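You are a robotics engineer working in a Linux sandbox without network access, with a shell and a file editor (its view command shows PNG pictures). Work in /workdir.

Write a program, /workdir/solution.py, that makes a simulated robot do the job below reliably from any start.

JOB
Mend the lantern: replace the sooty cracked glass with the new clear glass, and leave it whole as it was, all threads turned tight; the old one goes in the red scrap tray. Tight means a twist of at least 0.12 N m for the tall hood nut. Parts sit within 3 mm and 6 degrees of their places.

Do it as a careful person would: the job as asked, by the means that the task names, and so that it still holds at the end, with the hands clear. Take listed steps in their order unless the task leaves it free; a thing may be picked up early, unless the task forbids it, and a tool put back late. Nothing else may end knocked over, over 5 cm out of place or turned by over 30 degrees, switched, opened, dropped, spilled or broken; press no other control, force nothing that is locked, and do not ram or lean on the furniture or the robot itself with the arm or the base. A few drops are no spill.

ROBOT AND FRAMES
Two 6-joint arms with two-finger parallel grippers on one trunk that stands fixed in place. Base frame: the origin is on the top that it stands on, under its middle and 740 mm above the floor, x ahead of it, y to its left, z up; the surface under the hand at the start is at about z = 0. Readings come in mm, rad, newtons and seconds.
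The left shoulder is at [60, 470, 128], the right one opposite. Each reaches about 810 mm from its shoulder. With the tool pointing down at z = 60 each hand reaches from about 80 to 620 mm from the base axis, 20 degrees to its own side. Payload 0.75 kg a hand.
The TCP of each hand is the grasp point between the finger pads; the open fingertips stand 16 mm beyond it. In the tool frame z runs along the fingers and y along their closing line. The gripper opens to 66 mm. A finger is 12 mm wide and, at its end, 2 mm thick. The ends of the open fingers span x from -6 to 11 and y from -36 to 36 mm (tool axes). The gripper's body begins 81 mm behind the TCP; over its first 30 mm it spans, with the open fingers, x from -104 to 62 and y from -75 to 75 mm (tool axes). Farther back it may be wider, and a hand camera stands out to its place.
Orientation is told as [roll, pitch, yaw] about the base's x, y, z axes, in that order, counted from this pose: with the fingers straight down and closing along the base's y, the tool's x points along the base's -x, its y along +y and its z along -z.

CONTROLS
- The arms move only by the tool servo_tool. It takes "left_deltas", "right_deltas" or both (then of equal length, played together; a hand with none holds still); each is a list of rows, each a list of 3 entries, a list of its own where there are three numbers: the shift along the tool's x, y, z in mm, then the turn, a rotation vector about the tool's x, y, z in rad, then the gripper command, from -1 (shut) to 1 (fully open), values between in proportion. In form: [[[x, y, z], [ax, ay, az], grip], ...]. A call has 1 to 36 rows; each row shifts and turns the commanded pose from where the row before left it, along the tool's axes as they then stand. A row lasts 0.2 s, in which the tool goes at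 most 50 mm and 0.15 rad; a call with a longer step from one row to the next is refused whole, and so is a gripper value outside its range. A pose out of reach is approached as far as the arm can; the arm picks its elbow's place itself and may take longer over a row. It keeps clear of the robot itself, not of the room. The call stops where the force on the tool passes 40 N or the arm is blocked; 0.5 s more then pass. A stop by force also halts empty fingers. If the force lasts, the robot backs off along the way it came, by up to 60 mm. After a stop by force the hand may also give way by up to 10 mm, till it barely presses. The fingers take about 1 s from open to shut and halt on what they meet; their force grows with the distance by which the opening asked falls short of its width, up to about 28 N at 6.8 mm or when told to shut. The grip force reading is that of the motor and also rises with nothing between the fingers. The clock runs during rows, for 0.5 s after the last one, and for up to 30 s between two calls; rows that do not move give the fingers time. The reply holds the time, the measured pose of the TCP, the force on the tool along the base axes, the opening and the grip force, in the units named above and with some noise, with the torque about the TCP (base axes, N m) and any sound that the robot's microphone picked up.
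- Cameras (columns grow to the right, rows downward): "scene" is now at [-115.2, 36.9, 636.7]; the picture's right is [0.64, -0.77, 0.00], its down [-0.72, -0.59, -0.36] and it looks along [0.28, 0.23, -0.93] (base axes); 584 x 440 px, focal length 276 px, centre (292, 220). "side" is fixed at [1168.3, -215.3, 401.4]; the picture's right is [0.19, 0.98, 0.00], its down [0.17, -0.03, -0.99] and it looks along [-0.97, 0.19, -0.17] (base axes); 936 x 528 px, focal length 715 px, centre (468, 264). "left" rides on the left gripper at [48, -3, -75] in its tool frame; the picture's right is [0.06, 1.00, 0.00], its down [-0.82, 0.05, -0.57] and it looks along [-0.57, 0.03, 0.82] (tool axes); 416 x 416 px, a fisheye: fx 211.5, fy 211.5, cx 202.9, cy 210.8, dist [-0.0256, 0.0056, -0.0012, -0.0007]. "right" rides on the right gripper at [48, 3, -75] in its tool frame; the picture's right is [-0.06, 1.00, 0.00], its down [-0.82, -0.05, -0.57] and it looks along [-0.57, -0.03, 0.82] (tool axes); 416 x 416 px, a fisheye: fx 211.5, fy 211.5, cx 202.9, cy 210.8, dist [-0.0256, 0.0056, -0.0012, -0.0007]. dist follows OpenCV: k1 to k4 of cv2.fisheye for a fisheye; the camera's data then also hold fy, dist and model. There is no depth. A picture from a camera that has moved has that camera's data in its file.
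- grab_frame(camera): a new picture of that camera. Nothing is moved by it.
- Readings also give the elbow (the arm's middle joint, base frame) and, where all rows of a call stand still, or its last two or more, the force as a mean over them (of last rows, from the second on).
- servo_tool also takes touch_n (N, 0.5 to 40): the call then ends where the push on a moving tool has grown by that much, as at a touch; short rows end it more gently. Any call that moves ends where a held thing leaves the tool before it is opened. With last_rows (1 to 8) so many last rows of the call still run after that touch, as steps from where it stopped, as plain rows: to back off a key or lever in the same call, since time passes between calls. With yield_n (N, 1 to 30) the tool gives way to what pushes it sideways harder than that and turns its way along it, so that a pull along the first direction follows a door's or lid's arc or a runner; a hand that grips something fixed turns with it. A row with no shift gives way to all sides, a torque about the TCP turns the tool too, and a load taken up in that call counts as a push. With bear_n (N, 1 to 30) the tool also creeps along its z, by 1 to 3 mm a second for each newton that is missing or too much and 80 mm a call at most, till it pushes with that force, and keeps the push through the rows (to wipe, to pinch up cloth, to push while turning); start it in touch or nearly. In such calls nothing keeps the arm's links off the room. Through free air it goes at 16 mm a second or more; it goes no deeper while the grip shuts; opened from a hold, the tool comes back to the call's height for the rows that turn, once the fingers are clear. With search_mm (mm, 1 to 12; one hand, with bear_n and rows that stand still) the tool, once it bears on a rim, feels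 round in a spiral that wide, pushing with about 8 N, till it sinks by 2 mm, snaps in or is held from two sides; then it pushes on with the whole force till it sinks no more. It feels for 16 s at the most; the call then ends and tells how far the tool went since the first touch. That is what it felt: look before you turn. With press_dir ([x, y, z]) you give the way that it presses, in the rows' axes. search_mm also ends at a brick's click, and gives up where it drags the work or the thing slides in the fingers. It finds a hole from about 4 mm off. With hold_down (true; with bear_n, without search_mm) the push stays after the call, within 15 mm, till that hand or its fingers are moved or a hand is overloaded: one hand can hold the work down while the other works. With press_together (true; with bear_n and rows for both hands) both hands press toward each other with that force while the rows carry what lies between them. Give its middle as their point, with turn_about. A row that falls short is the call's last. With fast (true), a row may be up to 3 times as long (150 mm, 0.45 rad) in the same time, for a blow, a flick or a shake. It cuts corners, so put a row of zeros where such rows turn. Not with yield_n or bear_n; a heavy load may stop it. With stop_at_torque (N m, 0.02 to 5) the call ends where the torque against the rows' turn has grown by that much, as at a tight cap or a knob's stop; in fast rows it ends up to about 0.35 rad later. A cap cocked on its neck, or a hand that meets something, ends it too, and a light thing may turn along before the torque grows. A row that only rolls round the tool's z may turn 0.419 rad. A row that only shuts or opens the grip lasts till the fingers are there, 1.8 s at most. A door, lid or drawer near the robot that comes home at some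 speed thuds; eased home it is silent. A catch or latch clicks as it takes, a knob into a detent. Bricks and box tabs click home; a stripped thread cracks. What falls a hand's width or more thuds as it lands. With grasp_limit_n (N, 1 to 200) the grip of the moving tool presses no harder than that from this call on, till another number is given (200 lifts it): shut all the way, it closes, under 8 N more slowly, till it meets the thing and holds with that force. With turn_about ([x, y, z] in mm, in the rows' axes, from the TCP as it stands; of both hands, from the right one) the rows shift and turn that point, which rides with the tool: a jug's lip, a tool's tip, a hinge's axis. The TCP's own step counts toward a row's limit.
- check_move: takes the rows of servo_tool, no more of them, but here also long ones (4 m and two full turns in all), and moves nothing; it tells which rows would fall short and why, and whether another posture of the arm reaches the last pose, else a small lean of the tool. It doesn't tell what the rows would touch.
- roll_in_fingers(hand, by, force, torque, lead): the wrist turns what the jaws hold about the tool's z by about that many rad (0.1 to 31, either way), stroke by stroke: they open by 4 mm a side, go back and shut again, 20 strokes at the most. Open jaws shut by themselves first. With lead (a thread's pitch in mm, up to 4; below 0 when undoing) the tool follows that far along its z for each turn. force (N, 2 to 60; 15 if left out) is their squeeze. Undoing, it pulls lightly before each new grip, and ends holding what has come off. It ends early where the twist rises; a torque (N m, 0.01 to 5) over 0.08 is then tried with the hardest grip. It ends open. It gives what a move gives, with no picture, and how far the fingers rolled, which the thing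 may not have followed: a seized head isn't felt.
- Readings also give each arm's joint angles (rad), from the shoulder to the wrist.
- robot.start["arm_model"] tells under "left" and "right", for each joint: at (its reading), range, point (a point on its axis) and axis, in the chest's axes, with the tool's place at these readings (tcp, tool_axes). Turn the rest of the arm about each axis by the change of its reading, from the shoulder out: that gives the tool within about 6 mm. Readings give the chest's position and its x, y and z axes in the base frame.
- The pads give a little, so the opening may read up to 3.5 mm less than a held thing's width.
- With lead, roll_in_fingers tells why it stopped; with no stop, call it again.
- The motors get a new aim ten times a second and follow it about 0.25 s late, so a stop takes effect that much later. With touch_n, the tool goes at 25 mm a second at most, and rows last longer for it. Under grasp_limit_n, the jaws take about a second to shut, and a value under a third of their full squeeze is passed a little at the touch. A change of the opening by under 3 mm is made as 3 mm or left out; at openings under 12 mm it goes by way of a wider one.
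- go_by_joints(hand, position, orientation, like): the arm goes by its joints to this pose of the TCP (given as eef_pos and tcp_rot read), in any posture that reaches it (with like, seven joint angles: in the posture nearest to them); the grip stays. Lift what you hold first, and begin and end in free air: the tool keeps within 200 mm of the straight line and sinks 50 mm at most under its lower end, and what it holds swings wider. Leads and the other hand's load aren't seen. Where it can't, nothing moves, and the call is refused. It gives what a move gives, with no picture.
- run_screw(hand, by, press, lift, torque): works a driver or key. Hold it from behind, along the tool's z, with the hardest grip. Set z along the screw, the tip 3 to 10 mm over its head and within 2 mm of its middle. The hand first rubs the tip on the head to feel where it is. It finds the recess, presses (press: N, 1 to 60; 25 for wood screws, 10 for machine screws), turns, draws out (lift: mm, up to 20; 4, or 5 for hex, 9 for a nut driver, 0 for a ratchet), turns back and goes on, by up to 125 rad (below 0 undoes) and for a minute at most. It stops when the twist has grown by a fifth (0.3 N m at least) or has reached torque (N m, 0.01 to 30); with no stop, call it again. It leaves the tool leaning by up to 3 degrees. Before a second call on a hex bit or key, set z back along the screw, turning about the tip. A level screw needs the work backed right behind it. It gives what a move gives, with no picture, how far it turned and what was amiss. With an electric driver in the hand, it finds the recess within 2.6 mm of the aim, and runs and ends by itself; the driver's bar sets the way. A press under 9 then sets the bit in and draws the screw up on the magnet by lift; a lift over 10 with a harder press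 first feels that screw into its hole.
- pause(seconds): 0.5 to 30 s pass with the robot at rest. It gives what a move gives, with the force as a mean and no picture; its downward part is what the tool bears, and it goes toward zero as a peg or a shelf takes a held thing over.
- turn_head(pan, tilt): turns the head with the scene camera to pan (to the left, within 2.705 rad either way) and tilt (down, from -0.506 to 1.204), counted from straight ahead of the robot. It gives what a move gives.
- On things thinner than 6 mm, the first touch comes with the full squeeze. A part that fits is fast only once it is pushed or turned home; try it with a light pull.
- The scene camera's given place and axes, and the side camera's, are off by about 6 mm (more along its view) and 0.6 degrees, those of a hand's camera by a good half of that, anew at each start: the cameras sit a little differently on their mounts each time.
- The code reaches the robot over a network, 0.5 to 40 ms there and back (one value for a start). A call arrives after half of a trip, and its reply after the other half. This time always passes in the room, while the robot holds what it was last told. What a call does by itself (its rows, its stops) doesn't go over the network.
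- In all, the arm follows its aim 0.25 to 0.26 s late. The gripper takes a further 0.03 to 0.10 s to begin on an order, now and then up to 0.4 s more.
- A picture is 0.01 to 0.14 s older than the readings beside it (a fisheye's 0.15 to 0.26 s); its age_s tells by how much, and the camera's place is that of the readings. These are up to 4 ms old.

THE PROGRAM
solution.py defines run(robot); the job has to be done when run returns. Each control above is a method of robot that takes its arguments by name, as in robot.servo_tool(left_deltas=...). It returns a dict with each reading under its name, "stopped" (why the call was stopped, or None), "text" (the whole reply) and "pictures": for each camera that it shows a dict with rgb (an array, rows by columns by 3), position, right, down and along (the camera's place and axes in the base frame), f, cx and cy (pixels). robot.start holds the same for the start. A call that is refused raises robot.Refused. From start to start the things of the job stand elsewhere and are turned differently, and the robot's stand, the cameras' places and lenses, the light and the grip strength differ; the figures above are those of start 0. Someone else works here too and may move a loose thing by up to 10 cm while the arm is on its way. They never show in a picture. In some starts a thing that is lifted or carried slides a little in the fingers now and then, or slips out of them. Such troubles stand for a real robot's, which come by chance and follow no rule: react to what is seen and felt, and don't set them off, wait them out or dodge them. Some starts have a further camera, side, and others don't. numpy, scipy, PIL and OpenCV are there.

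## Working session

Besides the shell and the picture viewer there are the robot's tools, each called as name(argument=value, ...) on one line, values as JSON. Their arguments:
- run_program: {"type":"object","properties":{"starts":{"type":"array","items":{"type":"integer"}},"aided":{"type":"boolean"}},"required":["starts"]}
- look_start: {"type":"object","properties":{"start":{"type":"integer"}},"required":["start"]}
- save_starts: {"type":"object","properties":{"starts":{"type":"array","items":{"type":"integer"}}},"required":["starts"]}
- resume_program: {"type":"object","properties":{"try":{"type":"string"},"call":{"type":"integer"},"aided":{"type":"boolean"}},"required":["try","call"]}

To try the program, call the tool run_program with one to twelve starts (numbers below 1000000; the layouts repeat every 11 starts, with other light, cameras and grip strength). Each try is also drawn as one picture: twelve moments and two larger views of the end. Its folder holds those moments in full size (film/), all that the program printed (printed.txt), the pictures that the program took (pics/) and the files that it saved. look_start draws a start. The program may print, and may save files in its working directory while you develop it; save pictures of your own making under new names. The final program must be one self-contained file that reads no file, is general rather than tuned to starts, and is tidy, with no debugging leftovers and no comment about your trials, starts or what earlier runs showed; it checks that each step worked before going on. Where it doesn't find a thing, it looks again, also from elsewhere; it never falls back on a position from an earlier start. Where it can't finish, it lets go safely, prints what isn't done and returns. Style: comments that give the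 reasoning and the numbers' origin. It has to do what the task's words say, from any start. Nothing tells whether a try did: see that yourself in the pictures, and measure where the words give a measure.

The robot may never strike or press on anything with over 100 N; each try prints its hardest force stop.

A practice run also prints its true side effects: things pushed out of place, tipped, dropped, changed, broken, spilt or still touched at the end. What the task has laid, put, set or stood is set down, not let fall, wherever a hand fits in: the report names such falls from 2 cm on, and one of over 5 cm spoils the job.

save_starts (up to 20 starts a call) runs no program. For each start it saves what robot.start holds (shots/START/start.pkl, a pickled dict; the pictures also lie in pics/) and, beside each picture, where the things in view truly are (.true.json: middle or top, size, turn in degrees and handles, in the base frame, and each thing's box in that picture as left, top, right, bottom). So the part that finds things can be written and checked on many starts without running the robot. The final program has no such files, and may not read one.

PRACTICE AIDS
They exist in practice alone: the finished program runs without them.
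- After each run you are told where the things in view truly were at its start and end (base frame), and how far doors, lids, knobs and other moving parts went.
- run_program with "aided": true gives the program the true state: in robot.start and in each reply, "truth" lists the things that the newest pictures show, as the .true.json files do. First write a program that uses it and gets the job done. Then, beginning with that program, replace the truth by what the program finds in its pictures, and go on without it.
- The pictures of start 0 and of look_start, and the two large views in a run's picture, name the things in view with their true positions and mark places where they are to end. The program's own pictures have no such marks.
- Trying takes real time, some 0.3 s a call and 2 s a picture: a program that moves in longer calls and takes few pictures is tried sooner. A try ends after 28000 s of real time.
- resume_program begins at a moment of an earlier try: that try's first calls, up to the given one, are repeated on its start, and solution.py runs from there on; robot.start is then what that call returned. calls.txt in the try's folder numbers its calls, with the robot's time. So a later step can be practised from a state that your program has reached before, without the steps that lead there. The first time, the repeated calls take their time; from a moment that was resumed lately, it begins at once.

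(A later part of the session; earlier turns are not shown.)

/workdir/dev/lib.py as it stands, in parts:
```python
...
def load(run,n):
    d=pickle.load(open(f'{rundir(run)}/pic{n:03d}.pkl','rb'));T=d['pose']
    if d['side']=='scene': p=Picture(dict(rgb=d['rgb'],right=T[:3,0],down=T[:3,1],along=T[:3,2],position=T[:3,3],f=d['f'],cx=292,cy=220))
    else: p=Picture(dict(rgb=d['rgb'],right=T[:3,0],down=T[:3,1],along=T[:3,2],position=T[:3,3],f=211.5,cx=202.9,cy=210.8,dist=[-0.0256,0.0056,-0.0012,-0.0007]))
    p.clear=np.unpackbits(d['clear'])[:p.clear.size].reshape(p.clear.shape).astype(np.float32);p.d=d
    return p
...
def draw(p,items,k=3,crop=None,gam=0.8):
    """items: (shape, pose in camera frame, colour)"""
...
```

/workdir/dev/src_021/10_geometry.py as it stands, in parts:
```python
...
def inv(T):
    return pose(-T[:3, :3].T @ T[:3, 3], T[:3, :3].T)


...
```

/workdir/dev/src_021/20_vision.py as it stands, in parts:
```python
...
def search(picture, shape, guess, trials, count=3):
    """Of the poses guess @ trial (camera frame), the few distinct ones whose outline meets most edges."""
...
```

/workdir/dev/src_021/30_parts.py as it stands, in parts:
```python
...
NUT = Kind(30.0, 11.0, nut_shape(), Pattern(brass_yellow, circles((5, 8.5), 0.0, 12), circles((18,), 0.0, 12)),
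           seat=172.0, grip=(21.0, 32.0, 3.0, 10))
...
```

```bash
cd /workdir && awk '/STEP 10/,0' runs/023_start60/log.txt | cut -c1-330 | head -60
```

```text
[603 806s p90] STEP 10 put on the first nut real 1553 cpu 86
[606 813s p91] near first nut 0.84 0.83 75 [ 0.2 -0.  -1.4  0.1  0.3 -0.3] [ 369.6 -111.8   27. ]
[606 813s p91] grip first nut 0.72 -0.79 0.00
[610 818s p92] near first nut 0.73 0.33 82 [-0.3 -0.2  1.6  0.   0.1  0. ] [ 369.6 -112.2   28.6]
[612 820s p92]   from [  0.3   0.7 -19.6] [ 7.5  8.5 -1.6]
[613 822s p92]   BLOCKED [-0.7 -2.2 -7.6] [-0.6  0.3  0.3] [1.1 1.4 3.8] 
[617 826s p93] near first nut 0.76 0.75 75 [-0.1 -0.  -0.4 -0.1 -0.1  0. ] [ 369.5 -112.3   28.1]
[617 826s p93] grip first nut 0.20 -0.26 0.00
[621 830s p94] near first nut 0.83 0.67 82 [ 0.6  0.1  0.3  0.2  0.2 -0. ] [ 369.9 -111.7   28.4]
[622 831s p94]   from [  0.3  -0.8 -20.9] [4.  5.5 0.2]
[623 832s p94]   from [-1.2 -1.3 -3.3] [1.3 1.3 3.1]
[628 837s p94] shut p [ 370.1 -111.1   30.8] tilt [-0.1 -0.4] roll 0.18 F [ 2.1  2.7 -1.9] tw 0.071 w 20.00 9.30
[631 841s p95]   held first nut 0.90 50 [ 0.   0.4  0.7 -0.1 -0.  -0. ] 20.00
[634 849s p96]   held first nut 0.88 50 [-0.2  0.   0.3 -0.1  0.2 -0. ] 20.00
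[634 849s p96] near lantern 0.70 0.38 166 [-0.7 -0.9  0.5  0.3  0.5 -0.3] [206.7 -32.3 149.3]
[634 849s p96] far lantern 0.70 0.38 165 0.74 [206.7 -32.3 149.3] [ 0. -0.  1.] 
[637 857s p97]   held first nut 0.80 50 [ 0.1 -0.1 -0.1 -0.1 -0.1 -0. ] 20.00
[637 857s p97] near lantern 0.90 0.55 131 [-0.4 -0.3  0.7 -0.4 -0.2  0.7] [206.6 -31.7 149.5]
[640 864s p98]   held first nut 0.90 50 [-0.1  0.1  0.1 -0.2  0.4 -0. ] 20.00
[640 864s p98] near lantern 0.65 0.36 170 [-0.1 -0.6 -0.5  0.5  1.   0.4] [206.9 -32.2 149. ]
[640 864s p98] far lantern 0.73 0.38 142 0.61 [206.9 -32.2 149.1] [0. 0. 1.] 
[643 871s p99]   held first nut 0.72 50 [ 0.4 -0.  -0.6 -0.1 -0.1 -0. ] 20.00
[643 871s p99] near lantern 0.86 0.38 132 [ 0.1  0.1 -0.2 -0.   0.1  0.2] [206.7 -31.5 149.3]
[643 871s p99] far lantern 0.87 0.41 131 0.63 [206.8 -31.5 149.3] [-0.  0.  1.] 
[646 880s p100]   held first nut 0.88 50 [-0.2  0.1  0.4  0.1  0.2  0. ] 20.00
[646 880s p100] near lantern 0.66 0.45 175 [-0.5 -0.4  0.3  0.6  0.6 -0.8] [206.6 -32.1 149.6]
[658 890s p100]   steered [ -0.6  -0.  -13.7] [0.1 0.  0.3]
[670 900s p100]   trace 0.3 2.3 -24.2 -6 | -0.1 1.0 -22.2 -4 | -0.8 -1.5 -21.4 3 | -0.2 -0.3 -19.2 3 | 0.1 -0.5 -15.2 4 | 1.0 -1.2 -10.3 3 | -0.1 0.0 -11.6 -0 | 0.4 0.7 -11.7 -2 | 0.4 0.6 -11.6 0 | -0.1 -0.4 -11.1 3 | -0.5 -1.1 -5.6 3 | -0.5 -1.2 -4.6 7 | -0.4 -1.1 -2.4 9 | 1.5 -0.5 2.8 5 | 1.5 -0.8 4.1 7 | 1.6 -0.8 4.1 7 | 1.3 
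[670 900s p100] lowered -13.8 p [246.7  -1.1 159.8] tilt [-1.5 -1.8] roll -2.79 F [2.4 6.7 3.1] tw -0.048 w 15.50 8.10
[672 901s p101]   held first nut 0.42 36 [  6.4   5.1 -14.1  -4.2 -16.5   0. ] 15.50
[672 901s p101] held rise -13.94 0.64 156 149.17 0.46 
[675 906s p102]   held first nut 0.27 41 [-1.5  0.9  2.9 -0.4 -0.8  0. ] 15.50
[675 906s p102] held rise -12.22 0.83 133 149.14 0.27 
[678 910s p103]   held first nut 0.53 36 [ 0.9  6.8  3.8  1.4 -7.5  0.2] 15.50
[678 910s p103] held rise -1.71 0.68 116 147.16 3.04 
[683 924s p104]   held first nut 0.47 32 [-4.6  2.4  7.  -5.7 -6.2  0.2] 15.20
[683 924s p104] near lantern 0.76 0.45 148 [-0.  -0.7  0.1 -0.5 -0.3 -1.5] [206.9 -32.6 149.7]
[689 929s p104]   steered [-0.2 -0.2 -9.9] [ 0.2 -0.2 -0. ]
[703 940s p104]   trace -0.1 0.6 -20.1 -4 | 0.7 -2.6 -18.5 -4 | 0.5 -0.9 -13.6 3 | 0.1 0.7 -9.6 2 | -0.3 0.2 -5.9 3 | -0.7 0.6 -5.2 -0 | -0.5 1.1 -5.2 -2 | -0.6 0.9 -5.3 -3 | 0.8 -1.2 -6.5 -4 | 0.8 -1.2 -6.0 2 | 0.8 1.4 -0.6 2 | 0.2 1.2 0.3 2 | -0.1 0.8 0.8 3 | -0.1 0.6 1.7 3 | -0.5 -0.1 3.6 3 | -0.7 -0.2 4.1 6 | -1.0 -0.5 4.1 1
[703 940s p104] lowered -4.1 p [245.1   1.3 166.2] tilt [2.8 5.5] roll -2.73 F [ -4.3 -11.9   0.6] tw -0.026 w 15.00 8.00
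[705 941s p105]   held first nut 0.68 34 [  0.8   7.3 -16.3  -3.  -13.5   0.9] 15.00
[705 941s p105] held rise -18.01 0.51 139 147.11 2.82 
[708 946s p106]   held first nut 0.44 39 [ 3.7 -7.9 10.1 -0.7 15.9 -0.4] 15.00
[708 946s p106] held rise -21.65 0.45 67 141.39 15.38 
[712 950s p107]   held first nut 0.32 28 [ 1.6  0.2 -0.1 -0.3  0.1 -0. ] 15.00
[712 950s p107] held rise -6.73 0.54 71 141.88 12.90 
[717 964s p108]   held first nut 0.42 52 [-6.1  8.   2.9  6.1  3.6 -0.8] 15.00
[717 964s p108] near lantern 0.71 0.36 133 [ 0.6 -0.1 -0.3 -0.1 -0.1  0.7] [207.5 -32.4 149.4]
[717 964s p108] far lantern 1.00 0.00 75 0.36 [207.6 -32.5 149.3] [0. 0. 1.] 
[720 972s p109]   held first nut 0.42 33 [ 0.4 -6.3 21.1  0.5  8.3 -0.4] 15.00
[720 972s p109] near lantern 0.86 0.53 145 [ 0.5 -0.1 -0.8  0.1 -0.8  0.3] [207.4 -32.5 148.9]
[723 980s p110]   held first nut 0.40 40 [-2.   9.3  4.6  1.3  7.2 -0.4] 15.00
[723 980s p110] near lantern 0.81 0.43 104 [ 0.2 -0.2  0.7  0.3  0.4 -0. ] [207.7 -32.5 149.6]
[732 988s p110]   steered [-0.   0.3 -9.9] [ 0.6 -0.3  0.5]
[745 998s p110]   trace 0.1 -0.6 -18.4 -5 | -1.9 -1.4 -19.2 3 | 0.2 0.3 -16.4 1 | 0.3 0.2 -16.4 2 | -0.2 -1.2 -13.3 3 | 1.4 1.2 -8.7 -1 | -0.2 0.2 -10.0 -2 | -0.2 0.2 -8.7 -4 | -0.1 -0.1 -6.8 -4 | -0.4 -0.7 -6.6 -4 | -0.2 -0.5 -5.0 3 | -0.0 -0.1 -3.0 3 | 0.2 -0.1 -0.7 4 | -0.1 -0.2 0.1 3 | -0.9 -0.2 2.2 3 | -0.8 -0.6 3.6 2 | -0.
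[745 998s p110] lowered -9.0 p [239.5   5.2 177.1] tilt [12.1 15.3] roll -2.65 F [0.5 1.9 2. ] tw -0.021 w 15.00 8.10
[747 999s p111]   held first nut 0.61 33 [ 1.5 -0.   3.1 -3.4  0.7 -0.3] 15.00
[747 999s p111] held rise -2.98 0.70 69 146.46 1.60 
[748 1003s p111] SLIP first nut [256.4   7.7 166.9]
[753 1013s p112] near lantern 0.81 0.43 176 [-0.7  0.5 -0.4 -0.5 -0.1  0.3] [206.9 -32.4 149.2]
```

```bash
cd /workdir && python3 - <<'E'
import glob,re
for d in sorted(glob.glob('runs/02[13]_start*')):
    L=open(d+'/log.txt').read().split('\n');step=0
    for i,l in enumerate(L):
        m=re.search(r'STEP (\d+)',l)
        if m: step=int(m.group(1))
        if step in(10,12) and 'trace' in l:
            t=[x.split() for x in l.split('trace ')[1].split(' | ')]
            t=[x for x in t if len(x)==4 and -float(x[2])<12.5]
            print(d[5:],step,' '.join('%s/%s'%(-float(x[2]),x[3]) for x in t),'|',re.search(r'lowered \S+|laid \S+|$',L[i+1]).group(0),re.search(r' w \S+|$',L[i+1]).group(0),'|',[re.search(r'held rise (\S+)',x).group(1) for x in L[i+1:i+9] if 'held rise' in x])
E
```

```text
021_start44 10 11.1/2 9.7/2 7.3/2 6.4/3 4.3/4 4.2/8 3.5/8 | lowered 3.4  w 20.00 | ['4.18', '3.65', '3.88']
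021_start44 12 10.8/2 9.2/2 8.1/2 5.9/-2 4.4/-4 4.1/7 3.0/8 2.1/9 0.6/9 -1.4/8 -3.1/9 -4.1/8 -7.7/4 | lowered -7.7  w 17.60 | ['5.36', '4.23', '4.35']
021_start50 10 11.1/1 10.2/2 8.0/2 6.4/-2 6.3/-2 5.9/0 5.2/2 4.3/9 3.8/10 | lowered 1.6  w 20.00 | ['5.58', '6.34', '9.93']
021_start50 10 10.6/1 8.7/2 6.2/4 4.9/5 4.3/9 | lowered 4.2  w 20.00 | ['3.62', '4.92', '5.82']
021_start50 12 6.8/0 6.3/-0 6.2/3 5.4/2 5.4/7 4.9/7 -0.1/7 -1.7/7 -5.8/6 -6.6/8 -8.0/7 | lowered -8.0  w 17.40 | ['5.37', '3.78', '4.55']
021_start53 10 10.3/2 11.6/2 8.9/2 7.4/-0 5.9/-4 4.6/-3 3.6/4 3.4/9 | lowered 3.4  w 21.60 | ['4.07', '4.55', '4.63']
021_start53 12 11.3/1 8.4/1 11.4/-4 9.7/2 7.5/-2 7.0/-3 6.1/2 5.6/2 3.9/2 3.9/9 | lowered 3.9  w 20.00 | ['3.54', '1.18', '9.50']
021_start53 12 6.3/4 4.4/8 3.9/9 | lowered 4.0  w 20.00 | ['3.63', '3.23']
021_start54 10 10.2/1 8.7/2 6.1/0 6.1/-2 6.1/0 6.0/4 5.0/4 4.9/9 | lowered 4.9  w 20.10 | ['4.09', '4.38', '4.41']
021_start54 12 12.2/4 11.6/3 10.2/3 5.9/7 7.3/-4 7.2/-4 7.2/-1 5.7/2 4.3/7 3.8/9 | lowered 3.8  w 20.10 | ['4.24', '4.49', '5.01']
021_start55 10 10.9/3 9.5/4 8.2/2 7.3/2 5.5/2 4.1/2 3.9/9 | lowered 3.8  w 20.20 | ['4.64', '3.88', '3.86']
021_start55 12 6.9/0 6.9/2 5.3/-1 4.5/4 4.5/7 4.2/11 | lowered 4.1  w 20.00 | ['3.65', '3.72', '4.06']
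021_start56 10 11.8/4 9.6/3 6.5/0 5.4/6 5.4/1 5.5/-1 5.3/6 5.1/14 | lowered 5.1  w 19.80 | ['4.17', '4.10', '5.19']
021_start56 12 4.5/0 4.5/3 4.5/5 4.5/6 4.4/6 4.4/8 4.3/10 4.0/10 2.1/10 1.4/10 0.1/9 -1.7/8 -2.5/8 -5.2/6 -6.5/7 -11.8/8 | lowered -11.8  w 16.70 | ['3.64', '3.20', '3.36']
021_start57 10 12.2/2 11.1/3 8.2/2 7.2/2 5.8/2 4.2/-1 2.9/6 2.8/7 1.6/8 0.0/7 -1.8/8 -3.9/7 -6.2/6 -8.1/7 | lowered -8.1  w 17.80 | ['4.63', '5.13', '5.13']
021_start57 12 11.8/2 9.4/2 8.7/3 4.8/7 4.5/10 | lowered 4.5  w 20.00 | ['4.35', '1.38', '0.92']
021_start58 10 10.4/3 10.1/-0 10.1/0 9.6/2 7.0/-2 6.5/1 4.2/5 4.1/7 3.9/14 | lowered 3.7  w 20.00 | ['4.91', '5.87', '5.97']
021_start58 12 10.6/3 8.1/2 7.3/4 4.7/0 3.9/7 3.9/10 | lowered 3.9  w 20.00 | ['3.94', '4.90', '3.36']
023_start59 10 9.0/2 7.9/-0 7.6/4 5.5/0 5.5/2 5.5/6 5.5/9 | lowered 5.5  w 20.10 | ['4.83', '3.88', '3.92']
023_start59 12 11.5/2 8.7/2 6.8/1 4.5/-1 4.5/4 4.5/6 3.0/10 1.6/10 | lowered 1.6  w 20.10 | ['4.94', '4.64', '4.47']
023_start60 10 10.3/3 11.6/-0 11.7/-2 11.6/0 11.1/3 5.6/3 4.6/7 2.4/9 -2.8/5 -4.1/7 -4.1/7 -5.8/7 -13.8/3 | lowered -13.8  w 15.50 | ['-13.94', '-12.22', '-1.71']
023_start60 10 9.6/2 5.9/3 5.2/-0 5.2/-2 5.3/-3 6.5/-4 6.0/2 0.6/2 -0.3/2 -0.8/3 -1.7/3 -3.6/3 -4.1/6 -4.1/13 | lowered -4.1  w 15.00 | ['-18.01', '-21.65', '-6.73']
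023_start60 10 8.7/-1 10.0/-2 8.7/-4 6.8/-4 6.6/-4 5.0/3 3.0/3 0.7/4 -0.1/3 -2.2/3 -3.6/2 -5.1/3 -6.8/4 -9.0/2 | lowered -9.0  w 15.00 | ['-2.98']
023_start61 10 7.7/2 5.9/2 4.7/1 3.3/2 2.0/1 0.9/3 -1.3/4 |   w 20.10 | []
023_start61 10 12.3/1 10.2/3 9.6/3 7.4/3 5.4/2 3.7/2 1.7/3 0.7/8 0.6/10 | laid 0.5  w 20.10 | []
023_start61 10 11.0/1 9.8/2 8.3/1 7.0/0 6.7/2 4.1/3 4.1/8 3.1/8 1.4/8 -0.9/7 -3.0/7 -4.3/9 -8.6/6 | lowered -8.6  w 18.60 | ['4.48', '4.30', '3.21']
023_start61 12 6.1/5 6.0/5 6.0/8 5.7/11 1.1/5 1.0/10 -1.4/9 -3.1/9 -8.3/3 | lowered -8.3  w 17.50 | ['4.48', '5.07', '5.39']
023_start62 10 10.0/3 8.9/0 7.4/4 4.6/-3 4.4/7 3.4/9 1.6/9 0.8/8 -2.1/6 -3.4/7 -4.0/8 -5.2/8 -7.5/7 | lowered -7.5  w 19.20 | ['4.39', '3.66', '3.78']
023_start62 12 10.4/1 8.7/2 5.7/3 3.4/1 2.3/2 1.0/2 -0.0/4 |   w 19.90 | []
023_start62 12 10.8/1 8.6/1 7.4/2 5.7/3 3.5/2 0.9/2 -0.9/2 -2.7/4 -2.8/7 -3.5/11 | laid -3.6  w 19.90 | []
023_start62 12 11.5/1 9.2/1 8.2/2 6.9/2 5.1/1 5.1/1 4.6/4 3.0/11 | lowered 3.0  w 19.90 | ['4.96', '3.59', '4.02']
023_start63 10 12.2/1 10.2/1 7.8/1 7.5/3 5.3/6 5.3/2 5.2/8 5.1/5 5.0/9 | lowered 4.9  w 20.00 | ['-1.63', '1.23', '3.37']
023_start64 10 9.3/3 10.0/0 9.7/-4 8.9/-2 8.8/-1 5.3/-0 4.0/8 3.9/5 -0.3/6 -0.6/6 -1.2/6 -1.8/6 -2.3/8 -3.2/8 -5.9/6 -11.7/2 | lowered -11.7  w 17.80 | ['-10.19', '-12.82', '-14.33']
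023_start65 10 10.7/1 7.3/2 6.9/2 5.2/0 4.3/-2 4.2/7 4.1/9 | lowered 4.1  w 21.10 | ['4.61', '3.92', '3.95']
023_start65 12 10.4/3 9.3/1 7.3/2 6.2/3 4.9/0 4.9/3 4.8/8 4.8/12 | lowered 4.8  w 20.00 | ['4.61', '3.70', '4.13']
023_start66 10 11.5/2 9.9/2 7.2/0 6.1/-4 4.2/-2 4.0/9 | lowered 3.9  w 21.40 | ['4.83', '3.53', '4.19']
023_start66 12 10.1/-1 8.1/1 7.0/3 5.3/1 3.6/3 3.6/11 | lowered 3.6  w 19.90 | ['4.61', '3.68', '3.66']
```

```bash
cd /workdir && ls runs | tail -12; for r in runs/025*; do cut -c1-200 $r/log.txt | grep -E 'tw |gripped|back' | head -70; done; for s in 59 61 62 63 64 65 66; do echo $s; grep -E 'twist|TIGHT|gripped.*rise [01-]' runs/023_start$s/log.txt | awk '/twist/{printf "%s(%s) ",$5,$8} /TIGHT/{print "TIGHT"} /gripped/{printf "G "}' | cut -c1-900; echo; done
```

```text
021_start58
022_start58
023_start59
023_start60
023_start61
023_start62
023_start63
023_start64
023_start65
023_start66
024_start64
025_start64
[789 1024s p3] gripped first nut miss 0.60 rise 0.17 w 19.90 T(193,-4,172 y145 t0) T(381,145,30 y-3 t0) T(179,46,149 y107 t0)
[796 1031s p3] gripped -0.013 roll 152.8 cmd 152.4 w 19.60 24.10 F [  3.4 -10.2  -0.1] p [193.1  -0.  172.2] [(193, -4, 157, 145), (179, 46, 75, 107)]
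[803 1037s p3] tw 0.128 0.086 roll 149.6 cmd 149.0 w 19.60 24.60 F [-1.7  4.3 -2.4] p [191.6   0.7 172.6] [(191, -3, 157, 144), (178, 47, 75, 106)]
[810 1043s p3] tw 0.148 0.092 roll 146.6 cmd 145.6 w 19.60 24.50 F [ 0.1 -2.4  0.1] p [190.9   0.5 172.4] [(190, -4, 157, 141), (178, 47, 75, 105)]
[817 1048s p3] tw 0.084 0.079 roll 143.1 cmd 142.1 w 19.60 23.60 F [-0.5 -1.4 -0.3] p [190.2   0.4 172.4] [(189, -3, 157, 138), (178, 47, 75, 105)]
[824 1054s p3] tw 0.237 0.116 roll 140.0 cmd 138.7 w 19.60 24.00 F [ 0.8 -5.3 -0.2] p [189.7   0.4 172.3] [(189, -4, 157, 135), (177, 47, 75, 104)]
[831 1060s p3] tw 0.233 0.151 roll 136.7 cmd 135.2 w 19.60 23.60 F [ 0.5 -5.5  0. ] p [189.5   0.3 172.1] [(189, -4, 157, 132), (177, 47, 75, 104)]
[838 1066s p3] tw 0.224 0.153 roll 132.9 cmd 131.8 w 19.60 24.30 F [ 0.1 -5.3  0.1] p [189.    0.6 172.2] [(188, -3, 157, 129), (178, 48, 75, 103)]
[845 1072s p3] tw 0.235 0.158 roll 129.8 cmd 128.4 w 19.60 23.90 F [ 0.3 -4.8 -0.4] p [188.2   0.8 172.4] [(187, -3, 157, 126), (179, 48, 75, 101)]
[852 1078s p3] tw 0.224 0.160 roll 126.2 cmd 124.9 w 19.60 23.90 F [-1. -1.  0.] p [188.2   0.8 172.4] [(187, -3, 157, 122), (181, 49, 75, 98)]
[859 1084s p3] tw 0.151 0.148 roll 123.0 cmd 121.5 w 19.60 23.90 F [-1.3  0.5 -0. ] p [188.2   0.8 172.4] [(187, -3, 157, 120), (183, 49, 75, 96)]
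[866 1090s p3] tw 0.201 0.158 roll 119.6 cmd 118.1 w 19.60 23.60 F [-0.9 -1.6  0. ] p [188.    0.4 172.2] [(187, -3, 157, 116), (185, 49, 75, 94)]
[873 1096s p3] tw 0.207 0.170 roll 115.6 cmd 114.6 w 19.60 24.20 F [-1.3 -0.6 -0. ] p [187.6   0.3 172.3] [(186, -3, 157, 112), (187, 49, 75, 91)]
[880 1102s p3] tw 0.178 0.143 roll 112.7 cmd 111.2 w 19.60 23.80 F [-0.8 -1.4 -0.1] p [187.7   0.2 172.3] [(187, -3, 157, 109), (190, 49, 75, 88)]
[887 1108s p3] tw 0.243 0.178 roll 109.4 cmd 107.7 w 19.60 24.10 F [ 0.1 -4.1 -0. ] p [187.7   0.5 172.3] [(187, -3, 157, 106), (192, 49, 75, 86)]
[894 1114s p3] tw 0.199 0.159 roll 105.8 cmd 104.3 w 19.60 23.90 F [-1.1 -0.6 -0.3] p [187.7   0.8 172.4] [(187, -3, 157, 103), (195, 49, 75, 83)]
[901 1119s p3] tw 0.141 0.125 roll 102.1 cmd 100.9 w 19.60 24.10 F [-1.1 -0.6  0.1] p [188.    0.8 172.4] [(187, -3, 157, 99), (198, 48, 75, 79)]
[908 1125s p3] tw 0.186 0.139 roll 99.1 cmd 97.4 w 19.60 24.30 F [-1.1 -1.   0.2] p [188.2   0.8 172.4] [(187, -2, 157, 96), (200, 48, 75, 77)]
[961 1209s p18] gripped first nut miss 0.12 rise -0.32 w 20.30 T(187,-3,172 y96 t0) T(381,145,30 y-3 t0) T(200,48,149 y77 t0)
[969 1216s p18] gripped -0.070 roll 152.8 cmd 152.8 w 19.90 23.70 F [ 0.9 -3.   6.5] p [187.4   0.5 174.2] [(187, -3, 157, 97), (200, 48, 75, 77)]
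[976 1222s p18] tw 0.051 0.032 roll 150.2 cmd 149.3 w 19.60 23.90 F [ 0.1 -0.7  4.5] p [187.3   0.2 174. ] [(187, -3, 157, 97), (200, 48, 75, 77)]
[983 1227s p18] tw 0.161 0.140 roll 147.0 cmd 145.9 w 19.60 23.40 F [-0.7  1.9  2.2] p [187.4   0.3 173.9] [(187, -3, 157, 97), (200, 48, 75, 77)]
[990 1233s p18] tw 0.210 0.175 roll 143.8 cmd 142.5 w 19.60 23.20 F [-0.4  0.6  4.1] p [187.4   0.1 173.8] [(187, -3, 157, 96), (200, 48, 75, 77)]
[997 1239s p18] tw 0.274 0.215 roll 140.4 cmd 139.0 w 19.60 23.40 F [-1.2  4.1  1.9] p [186.9   0.4 173.8] [(187, -2, 157, 94), (200, 48, 75, 76)]
[1004 1245s p18] tw 0.293 0.222 roll 137.0 cmd 135.6 w 19.90 23.90 F [-1.1  1.9  3.3] p [186.6   0.  173.7] [(186, -2, 157, 93), (200, 48, 75, 76)]
[1011 1251s p18] tw 0.271 0.217 roll 133.8 cmd 132.1 w 19.90 24.90 F [ 1.  -5.4  6.3] p [186.3  -0.2 173.6] [(186, -2, 157, 92), (200, 48, 75, 76)]
[1018 1257s p18] tw 0.250 0.192 roll 130.0 cmd 128.7 w 20.30 24.60 F [-2.1  4.1  1.5] p [185.6   0.1 173.7] [(186, -2, 157, 91), (200, 48, 75, 75)]
[1025 1263s p18] tw 0.244 0.190 roll 127.1 cmd 125.3 w 20.30 25.40 F [ 1.  -5.7  7.8] p [185.2  -0.2 173.6] [(186, -2, 157, 90), (200, 48, 75, 75)]
[1032 1269s p18] tw 0.285 0.178 roll 123.4 cmd 121.8 w 20.60 24.80 F [ 1.6 -7.8  8.3] p [184.8  -0.3 173.3] [(186, -1, 157, 90), (200, 48, 75, 75)]
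[1039 1275s p18] tw 0.047 0.053 roll 119.1 cmd 118.4 w 20.30 24.50 F [-1.   0.6  4.3] p [183.7  -0.8 173.3] [(186, -1, 157, 90), (200, 48, 75, 75)]
[1046 1281s p18] tw 0.012 0.012 roll 115.9 cmd 115.0 w 19.90 23.30 F [-0.8 -0.5  5.2] p [183.   -0.9 173.4] [(186, -1, 157, 90), (201, 49, 75, 75)]
[1053 1287s p18] tw 0.026 -0.010 roll 112.0 cmd 111.5 w 19.60 23.00 F [ 0.2 -3.8  5. ] p [182.   -1.2 173.4] [(186, -1, 157, 90), (201, 49, 75, 75)]
[1060 1292s p18] tw 0.044 0.037 roll 108.9 cmd 108.1 w 19.20 21.80 F [-1.6  2.   2.5] p [181.4  -0.8 173.2] [(186, -1, 157, 90), (201, 49, 75, 75)]
[1067 1298s p18] tw 0.144 0.120 roll 106.1 cmd 104.6 w 18.90 21.70 F [-2.3  1.6  2.9] p [180.9  -0.8 173.2] [(186, -1, 157, 90), (201, 49, 75, 75)]
[1074 1304s p18] tw 0.162 0.134 roll 102.7 cmd 101.2 w 18.90 21.80 F [-2.7  2.6  2.1] p [180.5  -1.  173.4] [(186, -1, 157, 90), (201, 49, 75, 75)]
[1081 1310s p18] tw 0.187 0.134 roll 99.1 cmd 97.8 w 18.90 22.10 F [-1.4 -0.9  4.2] p [180.1  -1.1 173.4] [(186, -1, 157, 89), (201, 49, 75, 75)]
[1100 1335s p21] gripped first nut miss 1.07 rise 0.13 w 21.30 T(186,-1,172 y89 t0) T(381,145,30 y-3 t0) T(201,49,149 y75 t0)
[1108 1342s p21] back -0.160 -0.102 roll -154.2 cmd -154.2 w 21.00 23.90 F [ 0.5 -2.2  0.3] p [187.2   3.6 172.5] [(187, 0, 157, 91), (201, 50, 75, 76)]
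[1115 1348s p21] back -0.215 -0.134 roll -152.3 cmd -151.9 w 21.00 24.20 F [  3.5 -11.1   0.8] p [187.8   3.6 172.5] [(188, 0, 157, 92), (202, 50, 75, 77)]
[1122 1354s p21] back -0.166 -0.120 roll -149.6 cmd -149.6 w 21.00 24.60 F [ 0.7 -1.9  0.2] p [187.9   4.  172.6] [(189, 0, 157, 92), (202, 50, 75, 77)]
[1129 1360s p21] back -0.143 -0.097 roll -147.4 cmd -147.3 w 21.00 23.60 F [ 1.7 -5.1  0.3] p [187.8   4.2 172.5] [(189, 0, 157, 92), (202, 50, 75, 77)]
[1136 1366s p21] back -0.136 -0.069 roll -144.9 cmd -145.0 w 21.00 23.30 F [ 1.5 -5.5  0.6] p [187.9   4.3 172.5] [(189, 0, 157, 93), (202, 50, 75, 77)]
[1143 1372s p21] back -0.076 -0.065 roll -142.7 cmd -142.7 w 21.00 23.50 F [ 1.5 -4.4  0.1] p [187.    4.6 172.7] [(189, 0, 157, 93), (202, 50, 75, 77)]
[1150 1378s p21] back -0.070 -0.043 roll -140.4 cmd -140.4 w 20.60 23.50 F [ 0.9 -2.3 -0. ] p [187.    4.4 172.7] [(189, 0, 157, 93), (202, 50, 75, 77)]
[1157 1384s p21] back -0.034 -0.022 roll -137.8 cmd -138.1 w 20.60 23.40 F [ 0.2 -1.1 -0. ] p [186.6   4.6 172.9] [(189, 0, 157, 93), (202, 50, 75, 77)]
[1164 1390s p21] back -0.028 -0.014 roll -135.3 cmd -135.8 w 20.30 22.60 F [ 0.8 -1.8  0.3] p [186.6   4.3 172.9] [(189, 0, 157, 93), (202, 50, 75, 77)]
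[1171 1396s p21] back 0.001 0.033 roll -133.0 cmd -133.5 w 20.30 22.00 F [ 0.2 -0.5 -0. ] p [185.4   4.5 172.9] [(187, 0, 157, 92), (201, 51, 75, 76)]
[1178 1402s p21] back 0.071 0.073 roll -130.4 cmd -131.3 w 19.90 21.40 F [ 1.1 -6.3 -0. ] p [185.6   4.3 173. ] [(187, 0, 157, 92), (201, 51, 75, 76)]
[1185 1408s p21] back -0.050 -0.044 roll -128.8 cmd -129.0 w 19.90 20.90 F [ 1.8 -6.7  0.3] p [185.9   4.2 173. ] [(187, 0, 157, 92), (201, 50, 75, 76)]
59
G G G G G G G G G G G G 0.059(0.25) 0.075(0.05) 0.099(0.05) 0.119(0.05) 0.159(0.05) 0.140(0.05) 0.183(0.05) TIGHT
G G -0.035(0.25) 0.028(0.25) -0.048(0.25) -0.024(0.25) -0.017(0.25) -0.043(0.25) -0.008(0.25) 0.016(0.25) 0.013(0.25) -0.032(0.25) 0.002(0.25) -0.015(0.25) -0.031(0.25) 0.038(0.25) 0.023(0.25) -0.012(0.25) -0.008(0.25) -0.019(0.25) -0.010(0.25) 0.004(0.25) -0.009(0.25) G -0.037(0.25) 0.012(0.25) -0.029(0.25) 0.018(0.25) 0.011(0.25) -0.025(0.25) 0.017(0.25) -0.006(0.25) -0.010(0.25) -0.030(0.25) 0.010(0.25) 0.023(0.25) 0.012(0.25) -0.023(0.25) -0.011(0.25) -0.013(0.25) 0.020(0.25) -0.017(0.25) 0.032(0.25) 0.010(0.25) 0.024(0.25) G 0.042(0.25) 0.083(0.25) 0.130(0.05) 0.123(0.05) 0.159(0.05) 0.172(0.05) TIGHT

61
G G G G G G G G G G G G G -0.015(0.25) 0.015(0.25) 0.014(0.25) 0.032(0.25) 0.014(0.25) 0.022(0.25) 0.023(0.25) -0.008(0.25) -0.028(0.25) -0.032(0.25) 0.004(0.25) 0.003(0.25) -0.059(0.25) -0.017(0.25) 0.013(0.25) -0.009(0.25) -0.008(0.25) 0.014(0.25) -0.025(0.25) 0.005(0.25) 0.003(0.25) G 0.033(0.25) 0.023(0.25) 0.075(0.25) 0.083(0.05) 0.097(0.05) 0.139(0.05) 0.135(0.05) 0.155(0.05) 0.144(0.05) 0.145(0.05) 0.110(0.05) 0.100(0.05) 0.060(0.05) 0.033(0.05) 0.013(0.05) 0.089(0.25) 0.145(0.05) 0.176(0.05) TIGHT
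G -0.009(0.25) -0.010(0.25) -0.010(0.25) -0.041(0.25) -0.031(0.25) 0.018(0.25) 0.019(0.25) -0.001(0.25) 0.012(0.25) 0.011(0.25) 0.008(0.25) 0.014(0.25) 0.038(0.25) G 0.009(0.25) -0.001(0.25) -0.029(0.25) 0.009(0.25) -0.002(0.25) -0.019(0.25) 0.009(0.25) -0.011(0.25) -0.041(0.25) 0.009(0.25) 0.030(0.25) -0.020(0.25) 0.010(0.25) G 0.010(0.25) 0.011(0.25) -0.018(0.25) -0.014(0.25) -0.011(0.25) -0.021(0.25) -0.000(0.25) -0.010(0.25) -0.031(0.25) 0.010(0.25) 0.010(0.25) -0.010(0.25) 0.010(0.25) G 0.009(0.25) 0.008(0.25) 0.028(0.25) 0.007(0.25) -0.011(0.25) -0.003(0.25) 0.017(0.25) 0.019(0.25) -0.031(0.25) -0.001(0.25) -0.041(0.25) -0.031(0.25) -0.011(0.25) G 0.001(0.25) -0.009(0.25) -0.009(0.25) -0.019(0.25) -0.019(0.25) -0.028(0.25) 0.022(0.25) -0.029(0.25) -0.029(0.25) 0.021(0.25) -0.030(0.25) -0.030(0.25) 0.021(0.25) G 0.034(0.25) 0.111(0.25) 0.106(0.05) 0.122(0.05) 0.137(0.05) 0.154(0.05)

62
G G G G G G G G G G G 0.017(0.25) -0.049(0.25) 0.029(0.25) -0.008(0.25) 0.026(0.25) -0.043(0.25) 0.026(0.25) 0.008(0.25) -0.022(0.25) -0.005(0.25) -0.004(0.25) 0.002(0.25) -0.017(0.25) 0.015(0.25) 0.016(0.25) 0.008(0.25) 0.016(0.25) -0.014(0.25) 0.009(0.25) 0.015(0.25) 0.027(0.25) G -0.054(0.25) 0.015(0.25) -0.023(0.25) 0.031(0.25) -0.022(0.25) -0.017(0.25) -0.006(0.25) 0.001(0.25) -0.013(0.25) 0.016(0.25) 0.030(0.25) 0.003(0.25) -0.001(0.25) 0.004(0.25) 0.018(0.25) 0.035(0.25) -0.011(0.25) -0.008(0.25) 0.032(0.25) 0.003(0.25) -0.031(0.25) G -0.006(0.25) -0.032(0.25) 0.060(0.25) 0.053(0.05) 0.031(0.05) 0.061(0.05) 0.062(0.05) 0.096(0.05) 0.132(0.05) 0.120(0.05) 0.151(0.05) 0.156(0.05) 0.199(0.05) TIGHT
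G G -0.005(0.25) -0.008(0.25) -0.045(0.25) -0.053(0.25) -0.033(0.25) 0.017(0.25) -0.007(0.25) 0.002(0.25) -0.044(0.25) -0.023(0.25) 0.011(0.25) -0.040(0.25) -0.009(0.25) 0.001(0.25) -0.015(0.25) 0.005(0.25) 0.003(0.25) -0.038(0.25) -0.018(0.25) -0.004(0.25) -0.036(0.25) G 0.146(0.25) 0.116(0.05) 0.165(0.05) 0.161(0.05) 0.197(0.05) TIGHT

63
G G G G G G G G G G -0.011(0.25) 0.004(0.25) 0.000(0.25) 0.030(0.25) -0.001(0.25) 0.033(0.25) 0.030(0.25) 0.046(0.25) 0.070(0.25) 0.023(0.05) 0.039(0.05) -0.127(0.25) 0.092(0.25) 0.061(0.05) 0.088(0.05) 0.094(0.05) 0.051(0.05) 0.033(0.05) 0.024(0.05) 0.041(0.25) 0.057(0.25) 0.045(0.05) 0.093(0.05) 0.103(0.05) 0.105(0.05) 0.110(0.05) 0.104(0.05) 0.112(0.05) 0.115(0.05) 0.115(0.05) 0.132(0.05) -0.014(0.05) 0.041(0.05) 0.064(0.25) 0.062(0.05) 0.103(0.05) 0.034(0.05) 0.066(0.05) 0.010(0.05) 0.031(0.05) -0.046(0.25) 0.034(0.25) 

64
G G G G G G G G G G -0.023(0.25) -0.002(0.25) -0.010(0.25) 0.004(0.25) 0.023(0.25) -0.051(0.25) -0.006(0.25) -0.004(0.25) 0.022(0.25) 0.018(0.25) -0.017(0.25) 0.005(0.25) 0.005(0.25) 0.001(0.25) -0.041(0.25) -0.008(0.25) 0.004(0.25) -0.022(0.25) -0.024(0.25) -0.043(0.25) 0.031(0.25) G 0.029(0.25) 0.022(0.25) 0.051(0.25) 0.046(0.05) 0.065(0.05) 0.071(0.05) 0.085(0.05) 0.100(0.05) 0.127(0.05) 0.132(0.05) 0.130(0.05) 0.142(0.05) 0.128(0.05) 0.123(0.05) 0.140(0.05) 0.128(0.05) 0.020(0.05) 0.007(0.05) 0.066(0.25) 0.078(0.05) 0.044(0.05) 0.046(0.05) 0.078(0.25) 0.077(0.05) 0.093(0.05) 0.102(0.05) 0.126(0.05) 0.102(0.05) 0.083(0.05) 0.081(0.05) 0.106(0.05) -0.079(0.05) -0.010(0.05) 0.126(0.25) 0.071(0.05) 0.087(0.05) 0.036(0.05) 0.041(0.05) 0.128(0.25) 0.208(0.05) 0.189(0.05) 

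65
G G G G G G G G G G G G 0.009(0.25) 0.005(0.25) -0.010(0.25) -0.020(0.25) -0.015(0.25) -0.044(0.25) -0.004(0.25) -0.017(0.25) -0.021(0.25) -0.012(0.25) -0.055(0.25) 0.024(0.25) -0.010(0.25) -0.009(0.25) -0.005(0.25) -0.015(0.25) -0.037(0.25) -0.006(0.25) -0.016(0.25) 0.033(0.25) 0.034(0.25) G 0.077(0.25) 0.106(0.05) 0.134(0.05) 0.139(0.05) 0.101(0.05) 0.125(0.05) 0.124(0.05) 0.116(0.05) 0.091(0.05) 0.044(0.05) 0.047(0.05) 0.080(0.25) 0.116(0.05) 0.157(0.05) 0.136(0.05) 0.160(0.05) TIGHT
G -0.009(0.25) -0.011(0.25) 0.025(0.25) -0.005(0.25) 0.012(0.25) -0.003(0.25) -0.021(0.25) 0.015(0.25) -0.009(0.25) -0.021(0.25) 0.000(0.25) 0.016(0.25) 0.001(0.25) 0.013(0.25) -0.008(0.25) 0.002(0.25) -0.008(0.25) -0.018(0.25) -0.021(0.25) 0.009(0.25) -0.017(0.25) G 0.033(0.25) 0.026(0.25) 0.009(0.25) 0.027(0.25) 0.031(0.25) -0.000(0.25) -0.000(0.25) 0.017(0.25) -0.018(0.25) -0.002(0.25) -0.023(0.25) -0.011(0.25) 0.021(0.25) 0.020(0.25) 0.021(0.25) 0.040(0.25) 0.002(0.25) 0.020(0.25) -0.014(0.25) -0.023(0.25) 0.018(0.25) G 0.046(0.25) 0.086(0.25) 0.107(0.05) 0.089(0.05) 0.096(0.05) 0.070(0.05) 0.064(0.05) 0.032(0.05) 0.021(0.05) 0.137(0.25) 0.141(0.05) 0.145(0.05) 0.170(0.05) TIGHT

66
G G G G G G G G G G G -0.007(0.25) -0.006(0.25) 0.034(0.25) 0.035(0.25) 0.017(0.25) -0.007(0.25) 0.035(0.25) 0.005(0.25) 0.013(0.25) 0.025(0.25) 0.006(0.25) 0.016(0.25) 0.025(0.25) -0.018(0.25) 0.032(0.25) 0.001(0.25) 0.002(0.25) 0.026(0.25) -0.017(0.25) 0.002(0.25) 0.026(0.25) G -0.003(0.25) -0.003(0.25) -0.002(0.25) -0.022(0.25) 0.018(0.25) -0.002(0.25) 0.007(0.25) -0.024(0.25) 0.027(0.25) 0.015(0.25) 0.022(0.25) 0.024(0.25) 0.023(0.25) 0.003(0.25) 0.032(0.25) 0.003(0.25) 0.013(0.25) 0.023(0.25) 0.024(0.25) 0.014(0.25) -0.017(0.25) G -0.047(0.25) 0.014(0.25) 0.089(0.25) 0.087(0.05) 0.081(0.05) 0.093(0.05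) 0.132(0.05) 0.155(0.05) 0.148(0.05) 0.156(0.05) TIGHT
G G 0.077(0.25) 0.082(0.05) 0.081(0.05) 0.111(0.05) 0.110(0.05) 0.134(0.05) 0.161(0.05) 0.154(0.05) 0.150(0.05) TIGHT
```

```bash
cd /workdir && grep -h BLOCKED runs/02*/log.txt | cut -c1-150; echo; grep -h ' from ' runs/023*/log.txt | python3 -c "
import sys,re,numpy as np
v=np.array([[float(x) for x in re.findall(r'-?\d+\.\d*',l.split('from')[1])] for l in sys.stdin])
b=v[v[:,2]>-12]
print(len(v),len(b),np.percentile(b[:,5],[0,5,50,95,99,100]),np.percentile(b[:,2],[0,5,50,95,100]))
"; cat dev/w11.py; cat dev/t17.py; cat dev/v2.py
```

```text
[455 645s p65]   BLOCKED [ -2.4  -5.2 -11.2] [-1.7  0.8 -0. ] [-1.  -2.6  1.9] 
[613 822s p92]   BLOCKED [-0.7 -2.2 -7.6] [-0.6  0.3  0.3] [1.1 1.4 3.8] 
[579 840s p100]   BLOCKED [-0.5  3.2 -8. ] [0.9 0.5 0.1] [ 1.4 -1.3  4.2] 
[39 74s p8]   BLOCKED [ 0.2  0.9 -6.9] [1.1 0.1 0. ] [ 0.2 -2.1  3.1] 
[637 840s p97]   BLOCKED [-2.9  3.7 -6.1] [ 0.8  0.6 -0.2] [ 0.7 -1.1  3. ] 
[519 711s p78]   BLOCKED [-4.3 -2.1 -6.3] [-0.2  0.5  0.2] [0.9 0.9 3.2] 

from t17 import *
import sys
run=sys.argv[1];step=int(sys.argv[2])
for n in map(int,sys.argv[3:]):
    j=job(run,step,n);p=load(run,n);arm=[a for a in j.arms if a.side==p.d['side']][0]
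    if arm.load: arm.look=lambda:p;p=j.look(arm)
    seat=j.place_at(j.hood,j.lantern)
    f=j.askew_fit(p,j.hood,seat)
    o=inv(seat)@f.place
    t=locate(p,Shape(TANK.shape,HOOD.shape.at(0,19).blank()),j.lantern.pose,STANDING,offsets(6.))
    print(n,'hood %.2f %.2f %d'%(f.support,f.keyed,f.seen),twist(o)*[1,1,1,57,57,57],'holes z',apply(o,[(52,0,-26.6),(-52,0,-26.6)])[:,2]+26.6,'| tank %.2f %d'%(t.support,t.seen),twist(inv(j.lantern.pose)@t.place)[:3])
from lib import *
import os
class R: 
    def __init__(s,st): s.start=st
def job(run,step,n=None):
    st=pickle.load(open('/workdir/shots/0/start.pkl','rb'))
    j=Job(R(st))
    d=pickle.load(open(rundir(run)+'/state%02d.pkl'%step,'rb'))
    for t,x in zip(j.room.things,d['things']): t.__dict__.update(x)
    for a,x in zip(j.arms,d['arms']):
        a.cal.__dict__.update(x.pop('cal'));a.__dict__.update(x);a.load=None
        if a.side==d['main']: j.main=a
    j.room.fixed,j.room.bare=d['fixed'],d['bare']
    if n:
        p=load(run,n);a=[a for a in j.arms if a.side==p.d['side']][0];a.q=p.d['q'];a.width=p.d['width'];a.grasp=p.d['grasp']
        for t in j.room.things:
            t.pose,t.mounted,t.rise,t.rest=p.d['things'][t.name]
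            if t.name==p.d['load']: a.load=t
    return j
if __name__=='__main__':
    n=len(glob.glob(rundir('014_0')+'/pic*.pkl'));step=len(glob.glob(rundir('014_0')+'/state*.pkl'))-1
    j=job('014_0',step,n);a=j.main;print(a.load.name,a.tool[:3,3],a.q)
    p=j.parking(a,a.load);print(p)
    for dz in (0,10,20,40,80): print(dz,j.room.gaps(a,[a.cal.readings_for(moved(a.tool,dz*UP))]),a.reaches(moved(a.tool,dz*UP)),a.cal.readings_for(moved(a.tool,dz*UP)))
# raw crops: run:pic ...
from lib import *
import sys
ims=[]
for a in sys.argv[1:]:
    run,n=a.split(':');p=load(run,int(n))
    ims.append(draw(p,[],k=2.5,crop=[50,30,370,350],gam=0.9))
while len(ims)%2: ims.append(0*ims[0])
Image.fromarray(np.vstack([np.hstack(ims[i:i+2]) for i in range(0,len(ims),2)])).save('m.png')Traceback (most recent call last):
  File "<string>", line 3, in <module>
    v=np.array([[float(x) for x in re.findall(r'-?\d+\.\d*',l.split('from')[1])] for l in sys.stdin])
ValueError: setting an array element with a sequence. The requested array has an inhomogeneous shape after 1 dimensions. The detected shape was (188,) + inhomogeneous part.
```

```bash
cd /workdir && awk '/SLIP/,0' runs/023_start60/log.txt | cut -c1-200 | head -50; cat runs/023_start61/printed.txt | tail -5; ls runs/023_start61 | grep -v pkl
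```

```text
[748 1003s p111] SLIP first nut [256.4   7.7 166.9]
[753 1013s p112] near lantern 0.81 0.43 176 [-0.7  0.5 -0.4 -0.5 -0.1  0.3] [206.9 -32.4 149.2]
[753 1013s p112]   own first nut 0.17 29 [-0.6  0.3  5.9  0.  -0.   0. ]
[756 1018s p113] near lantern 0.59 0.17 239 [ 0.1 -0.1 -0.8  0.4  0.1 -1.7] [207.  -32.4 148.4]
[756 1018s p113] far lantern 0.89 0.00 147 0.48 [206.9 -32.4 148.4] [-0.  0.  1.] 
[759 1023s p114] near lantern 0.62 0.22 189 [-0.1  0.2 -0.   0.1  0.1  0.2] [206.6 -32.4 149.1]
[759 1023s p114] far lantern 0.76 0.03 140 0.53 [206.7 -32.3 149.2] [0. 0. 1.] 
[762 1029s p115] near lantern 0.68 0.28 251 [-0.3 -0.5 -0.1  1.4 -0.4 -1.3] [206.9 -33.1 149.1]
[762 1029s p115] far lantern 0.68 0.26 251 1.00 [207.  -33.3 149.1] [ 0. -0.  1.] 
[765 1037s p116] near lantern 0.62 0.16 201 [-0.   0.2 -0.1  0.6  0.1  4.3] [206.7 -32.3 149.1]
[765 1037s p116] far lantern 0.82 0.00 143 0.54 [206.7 -32.3 149.1] [ 0. -0.  1.] 
[768 1042s p117] near lantern 0.72 0.37 246 [-0.9 -0.6 -0.4  0.6  0.1 -0.2] [206.5 -33.5 148.8]
[768 1042s p117] far lantern 0.71 0.35 247 1.00 [206.4 -33.5 148.8] [-0. -0.  1.] 
[771 1050s p118] near lantern 0.64 0.26 196 [-0.2  0.2 -0.   0.3  0.   0.2] [206.6 -32.3 149.2]
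[771 1050s p118] far lantern 0.67 0.25 183 0.70 [206.5 -32.4 149.2] [-0.  0.  1.] 
[774 1055s p119] near lantern 0.77 0.33 203 [-0.2  0.1 -0.7  0.1  0.1  0. ] [206.7 -32.5 148.5]
[774 1055s p119] far lantern 0.78 0.33 200 0.78 [206.6 -32.4 148.6] [-0.  0.  1.] 
[777 1061s p120] near lantern 0.66 0.24 183 [ 0.1  0.2 -0.   0.2  0.3 -0.4] [206.8 -32.2 149.1]
[777 1061s p120] far lantern 0.80 0.03 138 0.51 [206.8 -32.1 149.2] [0. 0. 1.] 
[780 1067s p121] near lantern 0.77 0.67 162 [ 1.1  0.3 -0.7  0.7 -0.8 -1.5] [207.6 -31.5 148.4]
[780 1067s p121]   own first nut 0.00 0 [-0.  -0.   2.2  0.  -0.  -0. ]
[783 1071s p122] near lantern 0.61 0.29 233 [-1.6  0.2  0.5  1.   0.4  3. ] [206.1 -32.3 148.9]
[783 1071s p122] far lantern 0.69 0.42 227 0.62 [206.3 -32.4 149.2] [ 0. -0.  1.] 
[783 1071s p122]   own first nut 0.17 29 [-0.  -0.3  1.4 -0.   0.  -0. ]
[786 1079s p123] near lantern 0.60 0.11 189 [ 0.2 -0.3  0.1 -1.2  0.2 -2.7] [206.7 -32.5 149.3]
[786 1079s p123] far lantern 0.90 0.48 145 0.54 [206.6 -32.5 149.4] [-0. -0.  1.] 
[786 1079s p123]   own first nut 0.00 0 [-0.   0.   2.2 -0.  -0.   0. ]
[789 1088s p124] near lantern 0.57 0.05 315 [-0.  -1.3 -1.6 -0.6  0.4 -2.6] [207.9 -32.1 147.7]
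[789 1088s p124] far lantern 0.64 0.32 344 1.00 [207.9 -32.  147.5] [-0.  0.  1.] 
[792 1095s p125] near lantern 0.69 0.04 159 [ 0.2 -0.4 -0.3  0.3  0.7  4.9] [206.9 -32.2 149. ]
[792 1095s p125] far lantern 0.81 0.03 144 0.53 [206.9 -32.2 149.1] [0. 0. 1.] 
[795 1101s p126] near lantern 0.55 0.10 343 [-0.6  1.  -1.4  0.8 -0.3  1.4] [205.9 -33.4 148. ]
[795 1101s p126] far lantern 0.63 0.21 313 0.99 [205.8 -33.4 147.8] [ 0. -0.  1.] 
[798 1107s p127] near lantern 0.53 0.03 193 [ 0.2 -0.5 -0.4  0.3  0.5  1.4] [207.1 -32.2 149. ]
[798 1107s p127] far lantern 0.74 0.31 168 0.62 [207.  -32.2 149. ] [-0.  0.  1.] 
[801 1114s p128] near lantern 0.44 0.05 290 [ 0.2 -0.6 -2.5 -0.6 -1.1 -4.8] [207.1 -32.2 146.9]
[801 1114s p128] far lantern 0.57 0.30 289 0.79 [207.2 -32.2 146.3] [-0. -0.  1.] 
[804 1121s p129] near lantern 0.74 0.00 144 [ 0.2 -0.1  0.1  0.3  0.6  3.6] [206.6 -32.3 149.4]
[804 1121s p129] far lantern 0.77 0.03 141 0.53 [206.7 -32.2 149.4] [0. 0. 1.] 
[807 1127s p130] near first nut 0.29 0.42 76 [-1.3 10.6  0.1 -0.  -0.1  0. ] [243.9   4.5  30.1]
[807 1127s p130] far first nut 0.45 0.65 98 1.00 [241.3 -16.5 155.4] [ 0.8 -0.6 -0. ] 
[810 1157s p131] near first nut 0.21 0.42 86 [10.8  6.4 -0.  -0.  -0.   0. ] [256.3   7.8  30. ]
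[810 1157s p131] far first nut 0.50 0.77 103 1.00 [265.7 100.3  15.4] [-0.8  0.6  0. ] 
[813 1188s p132] near first nut 0.19 0.42 75 [  4.3 -12.8   0.   -0.    0.    0. ] [261.5 -11.8  30. ]
[813 1188s p132] far first nut 0.75 0.76 55 0.82 [239.6 -16.4 155.2] [ 0.7 -0.7  0.2] 
[813 1188s p132] found first nut [239.6 -16.4 155.2] 
[816 1219s p133] near first nut 0.41 0.32 90 [ 8.3  2.6 -4.5  4.3  8.5 -0.2] [239.9 -12.9 146.2]
[816 1219s p133] far first nut 0.71 0.44 94 0.91 [236.6  68.9  10.4] [0.6 0.7 0.3] 
[817 1246s p133] rescue first nut [236.6  68.9  10.4] [0.6 0.7 0.3] inf -3.14 -0.65 -0.65 
[820 1251s p134] near first nut 0.12 0.15 98 [-4.8 -7.7 -2.6 -7.  -7.2 -0. ] [240.   61.1  14.5]
calls.txt
film
film.png
log.txt
pics
printed.txt
solution.py
```

```bash
cd /workdir/dev && cat > w12.py <<'E'
from t17 import *
import sys
run='023_60'
T=load(run,133).d['things']['first nut'][0];print(T)
ims=[]
for n in map(int,sys.argv[1:]):
    p=load(run,n)
    ims.append(draw(p,[(NUT.shape,inv(p.pose)@T,(255,0,0))],k=6,crop=100))
while len(ims)%3: ims.append(0*ims[0])
Image.fromarray(np.vstack([np.hstack(ims[i:i+3]) for i in range(0,len(ims),3)])).save('m.png')
E
python3 w12.py 112 113 114 130 132 133
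```

```text
[[  0.17   0.73   0.67 239.63]
 [ -0.17   0.69  -0.71 -16.41]
 [ -0.97   0.01   0.24 155.22]
 [  0.     0.     0.     1.  ]]
```

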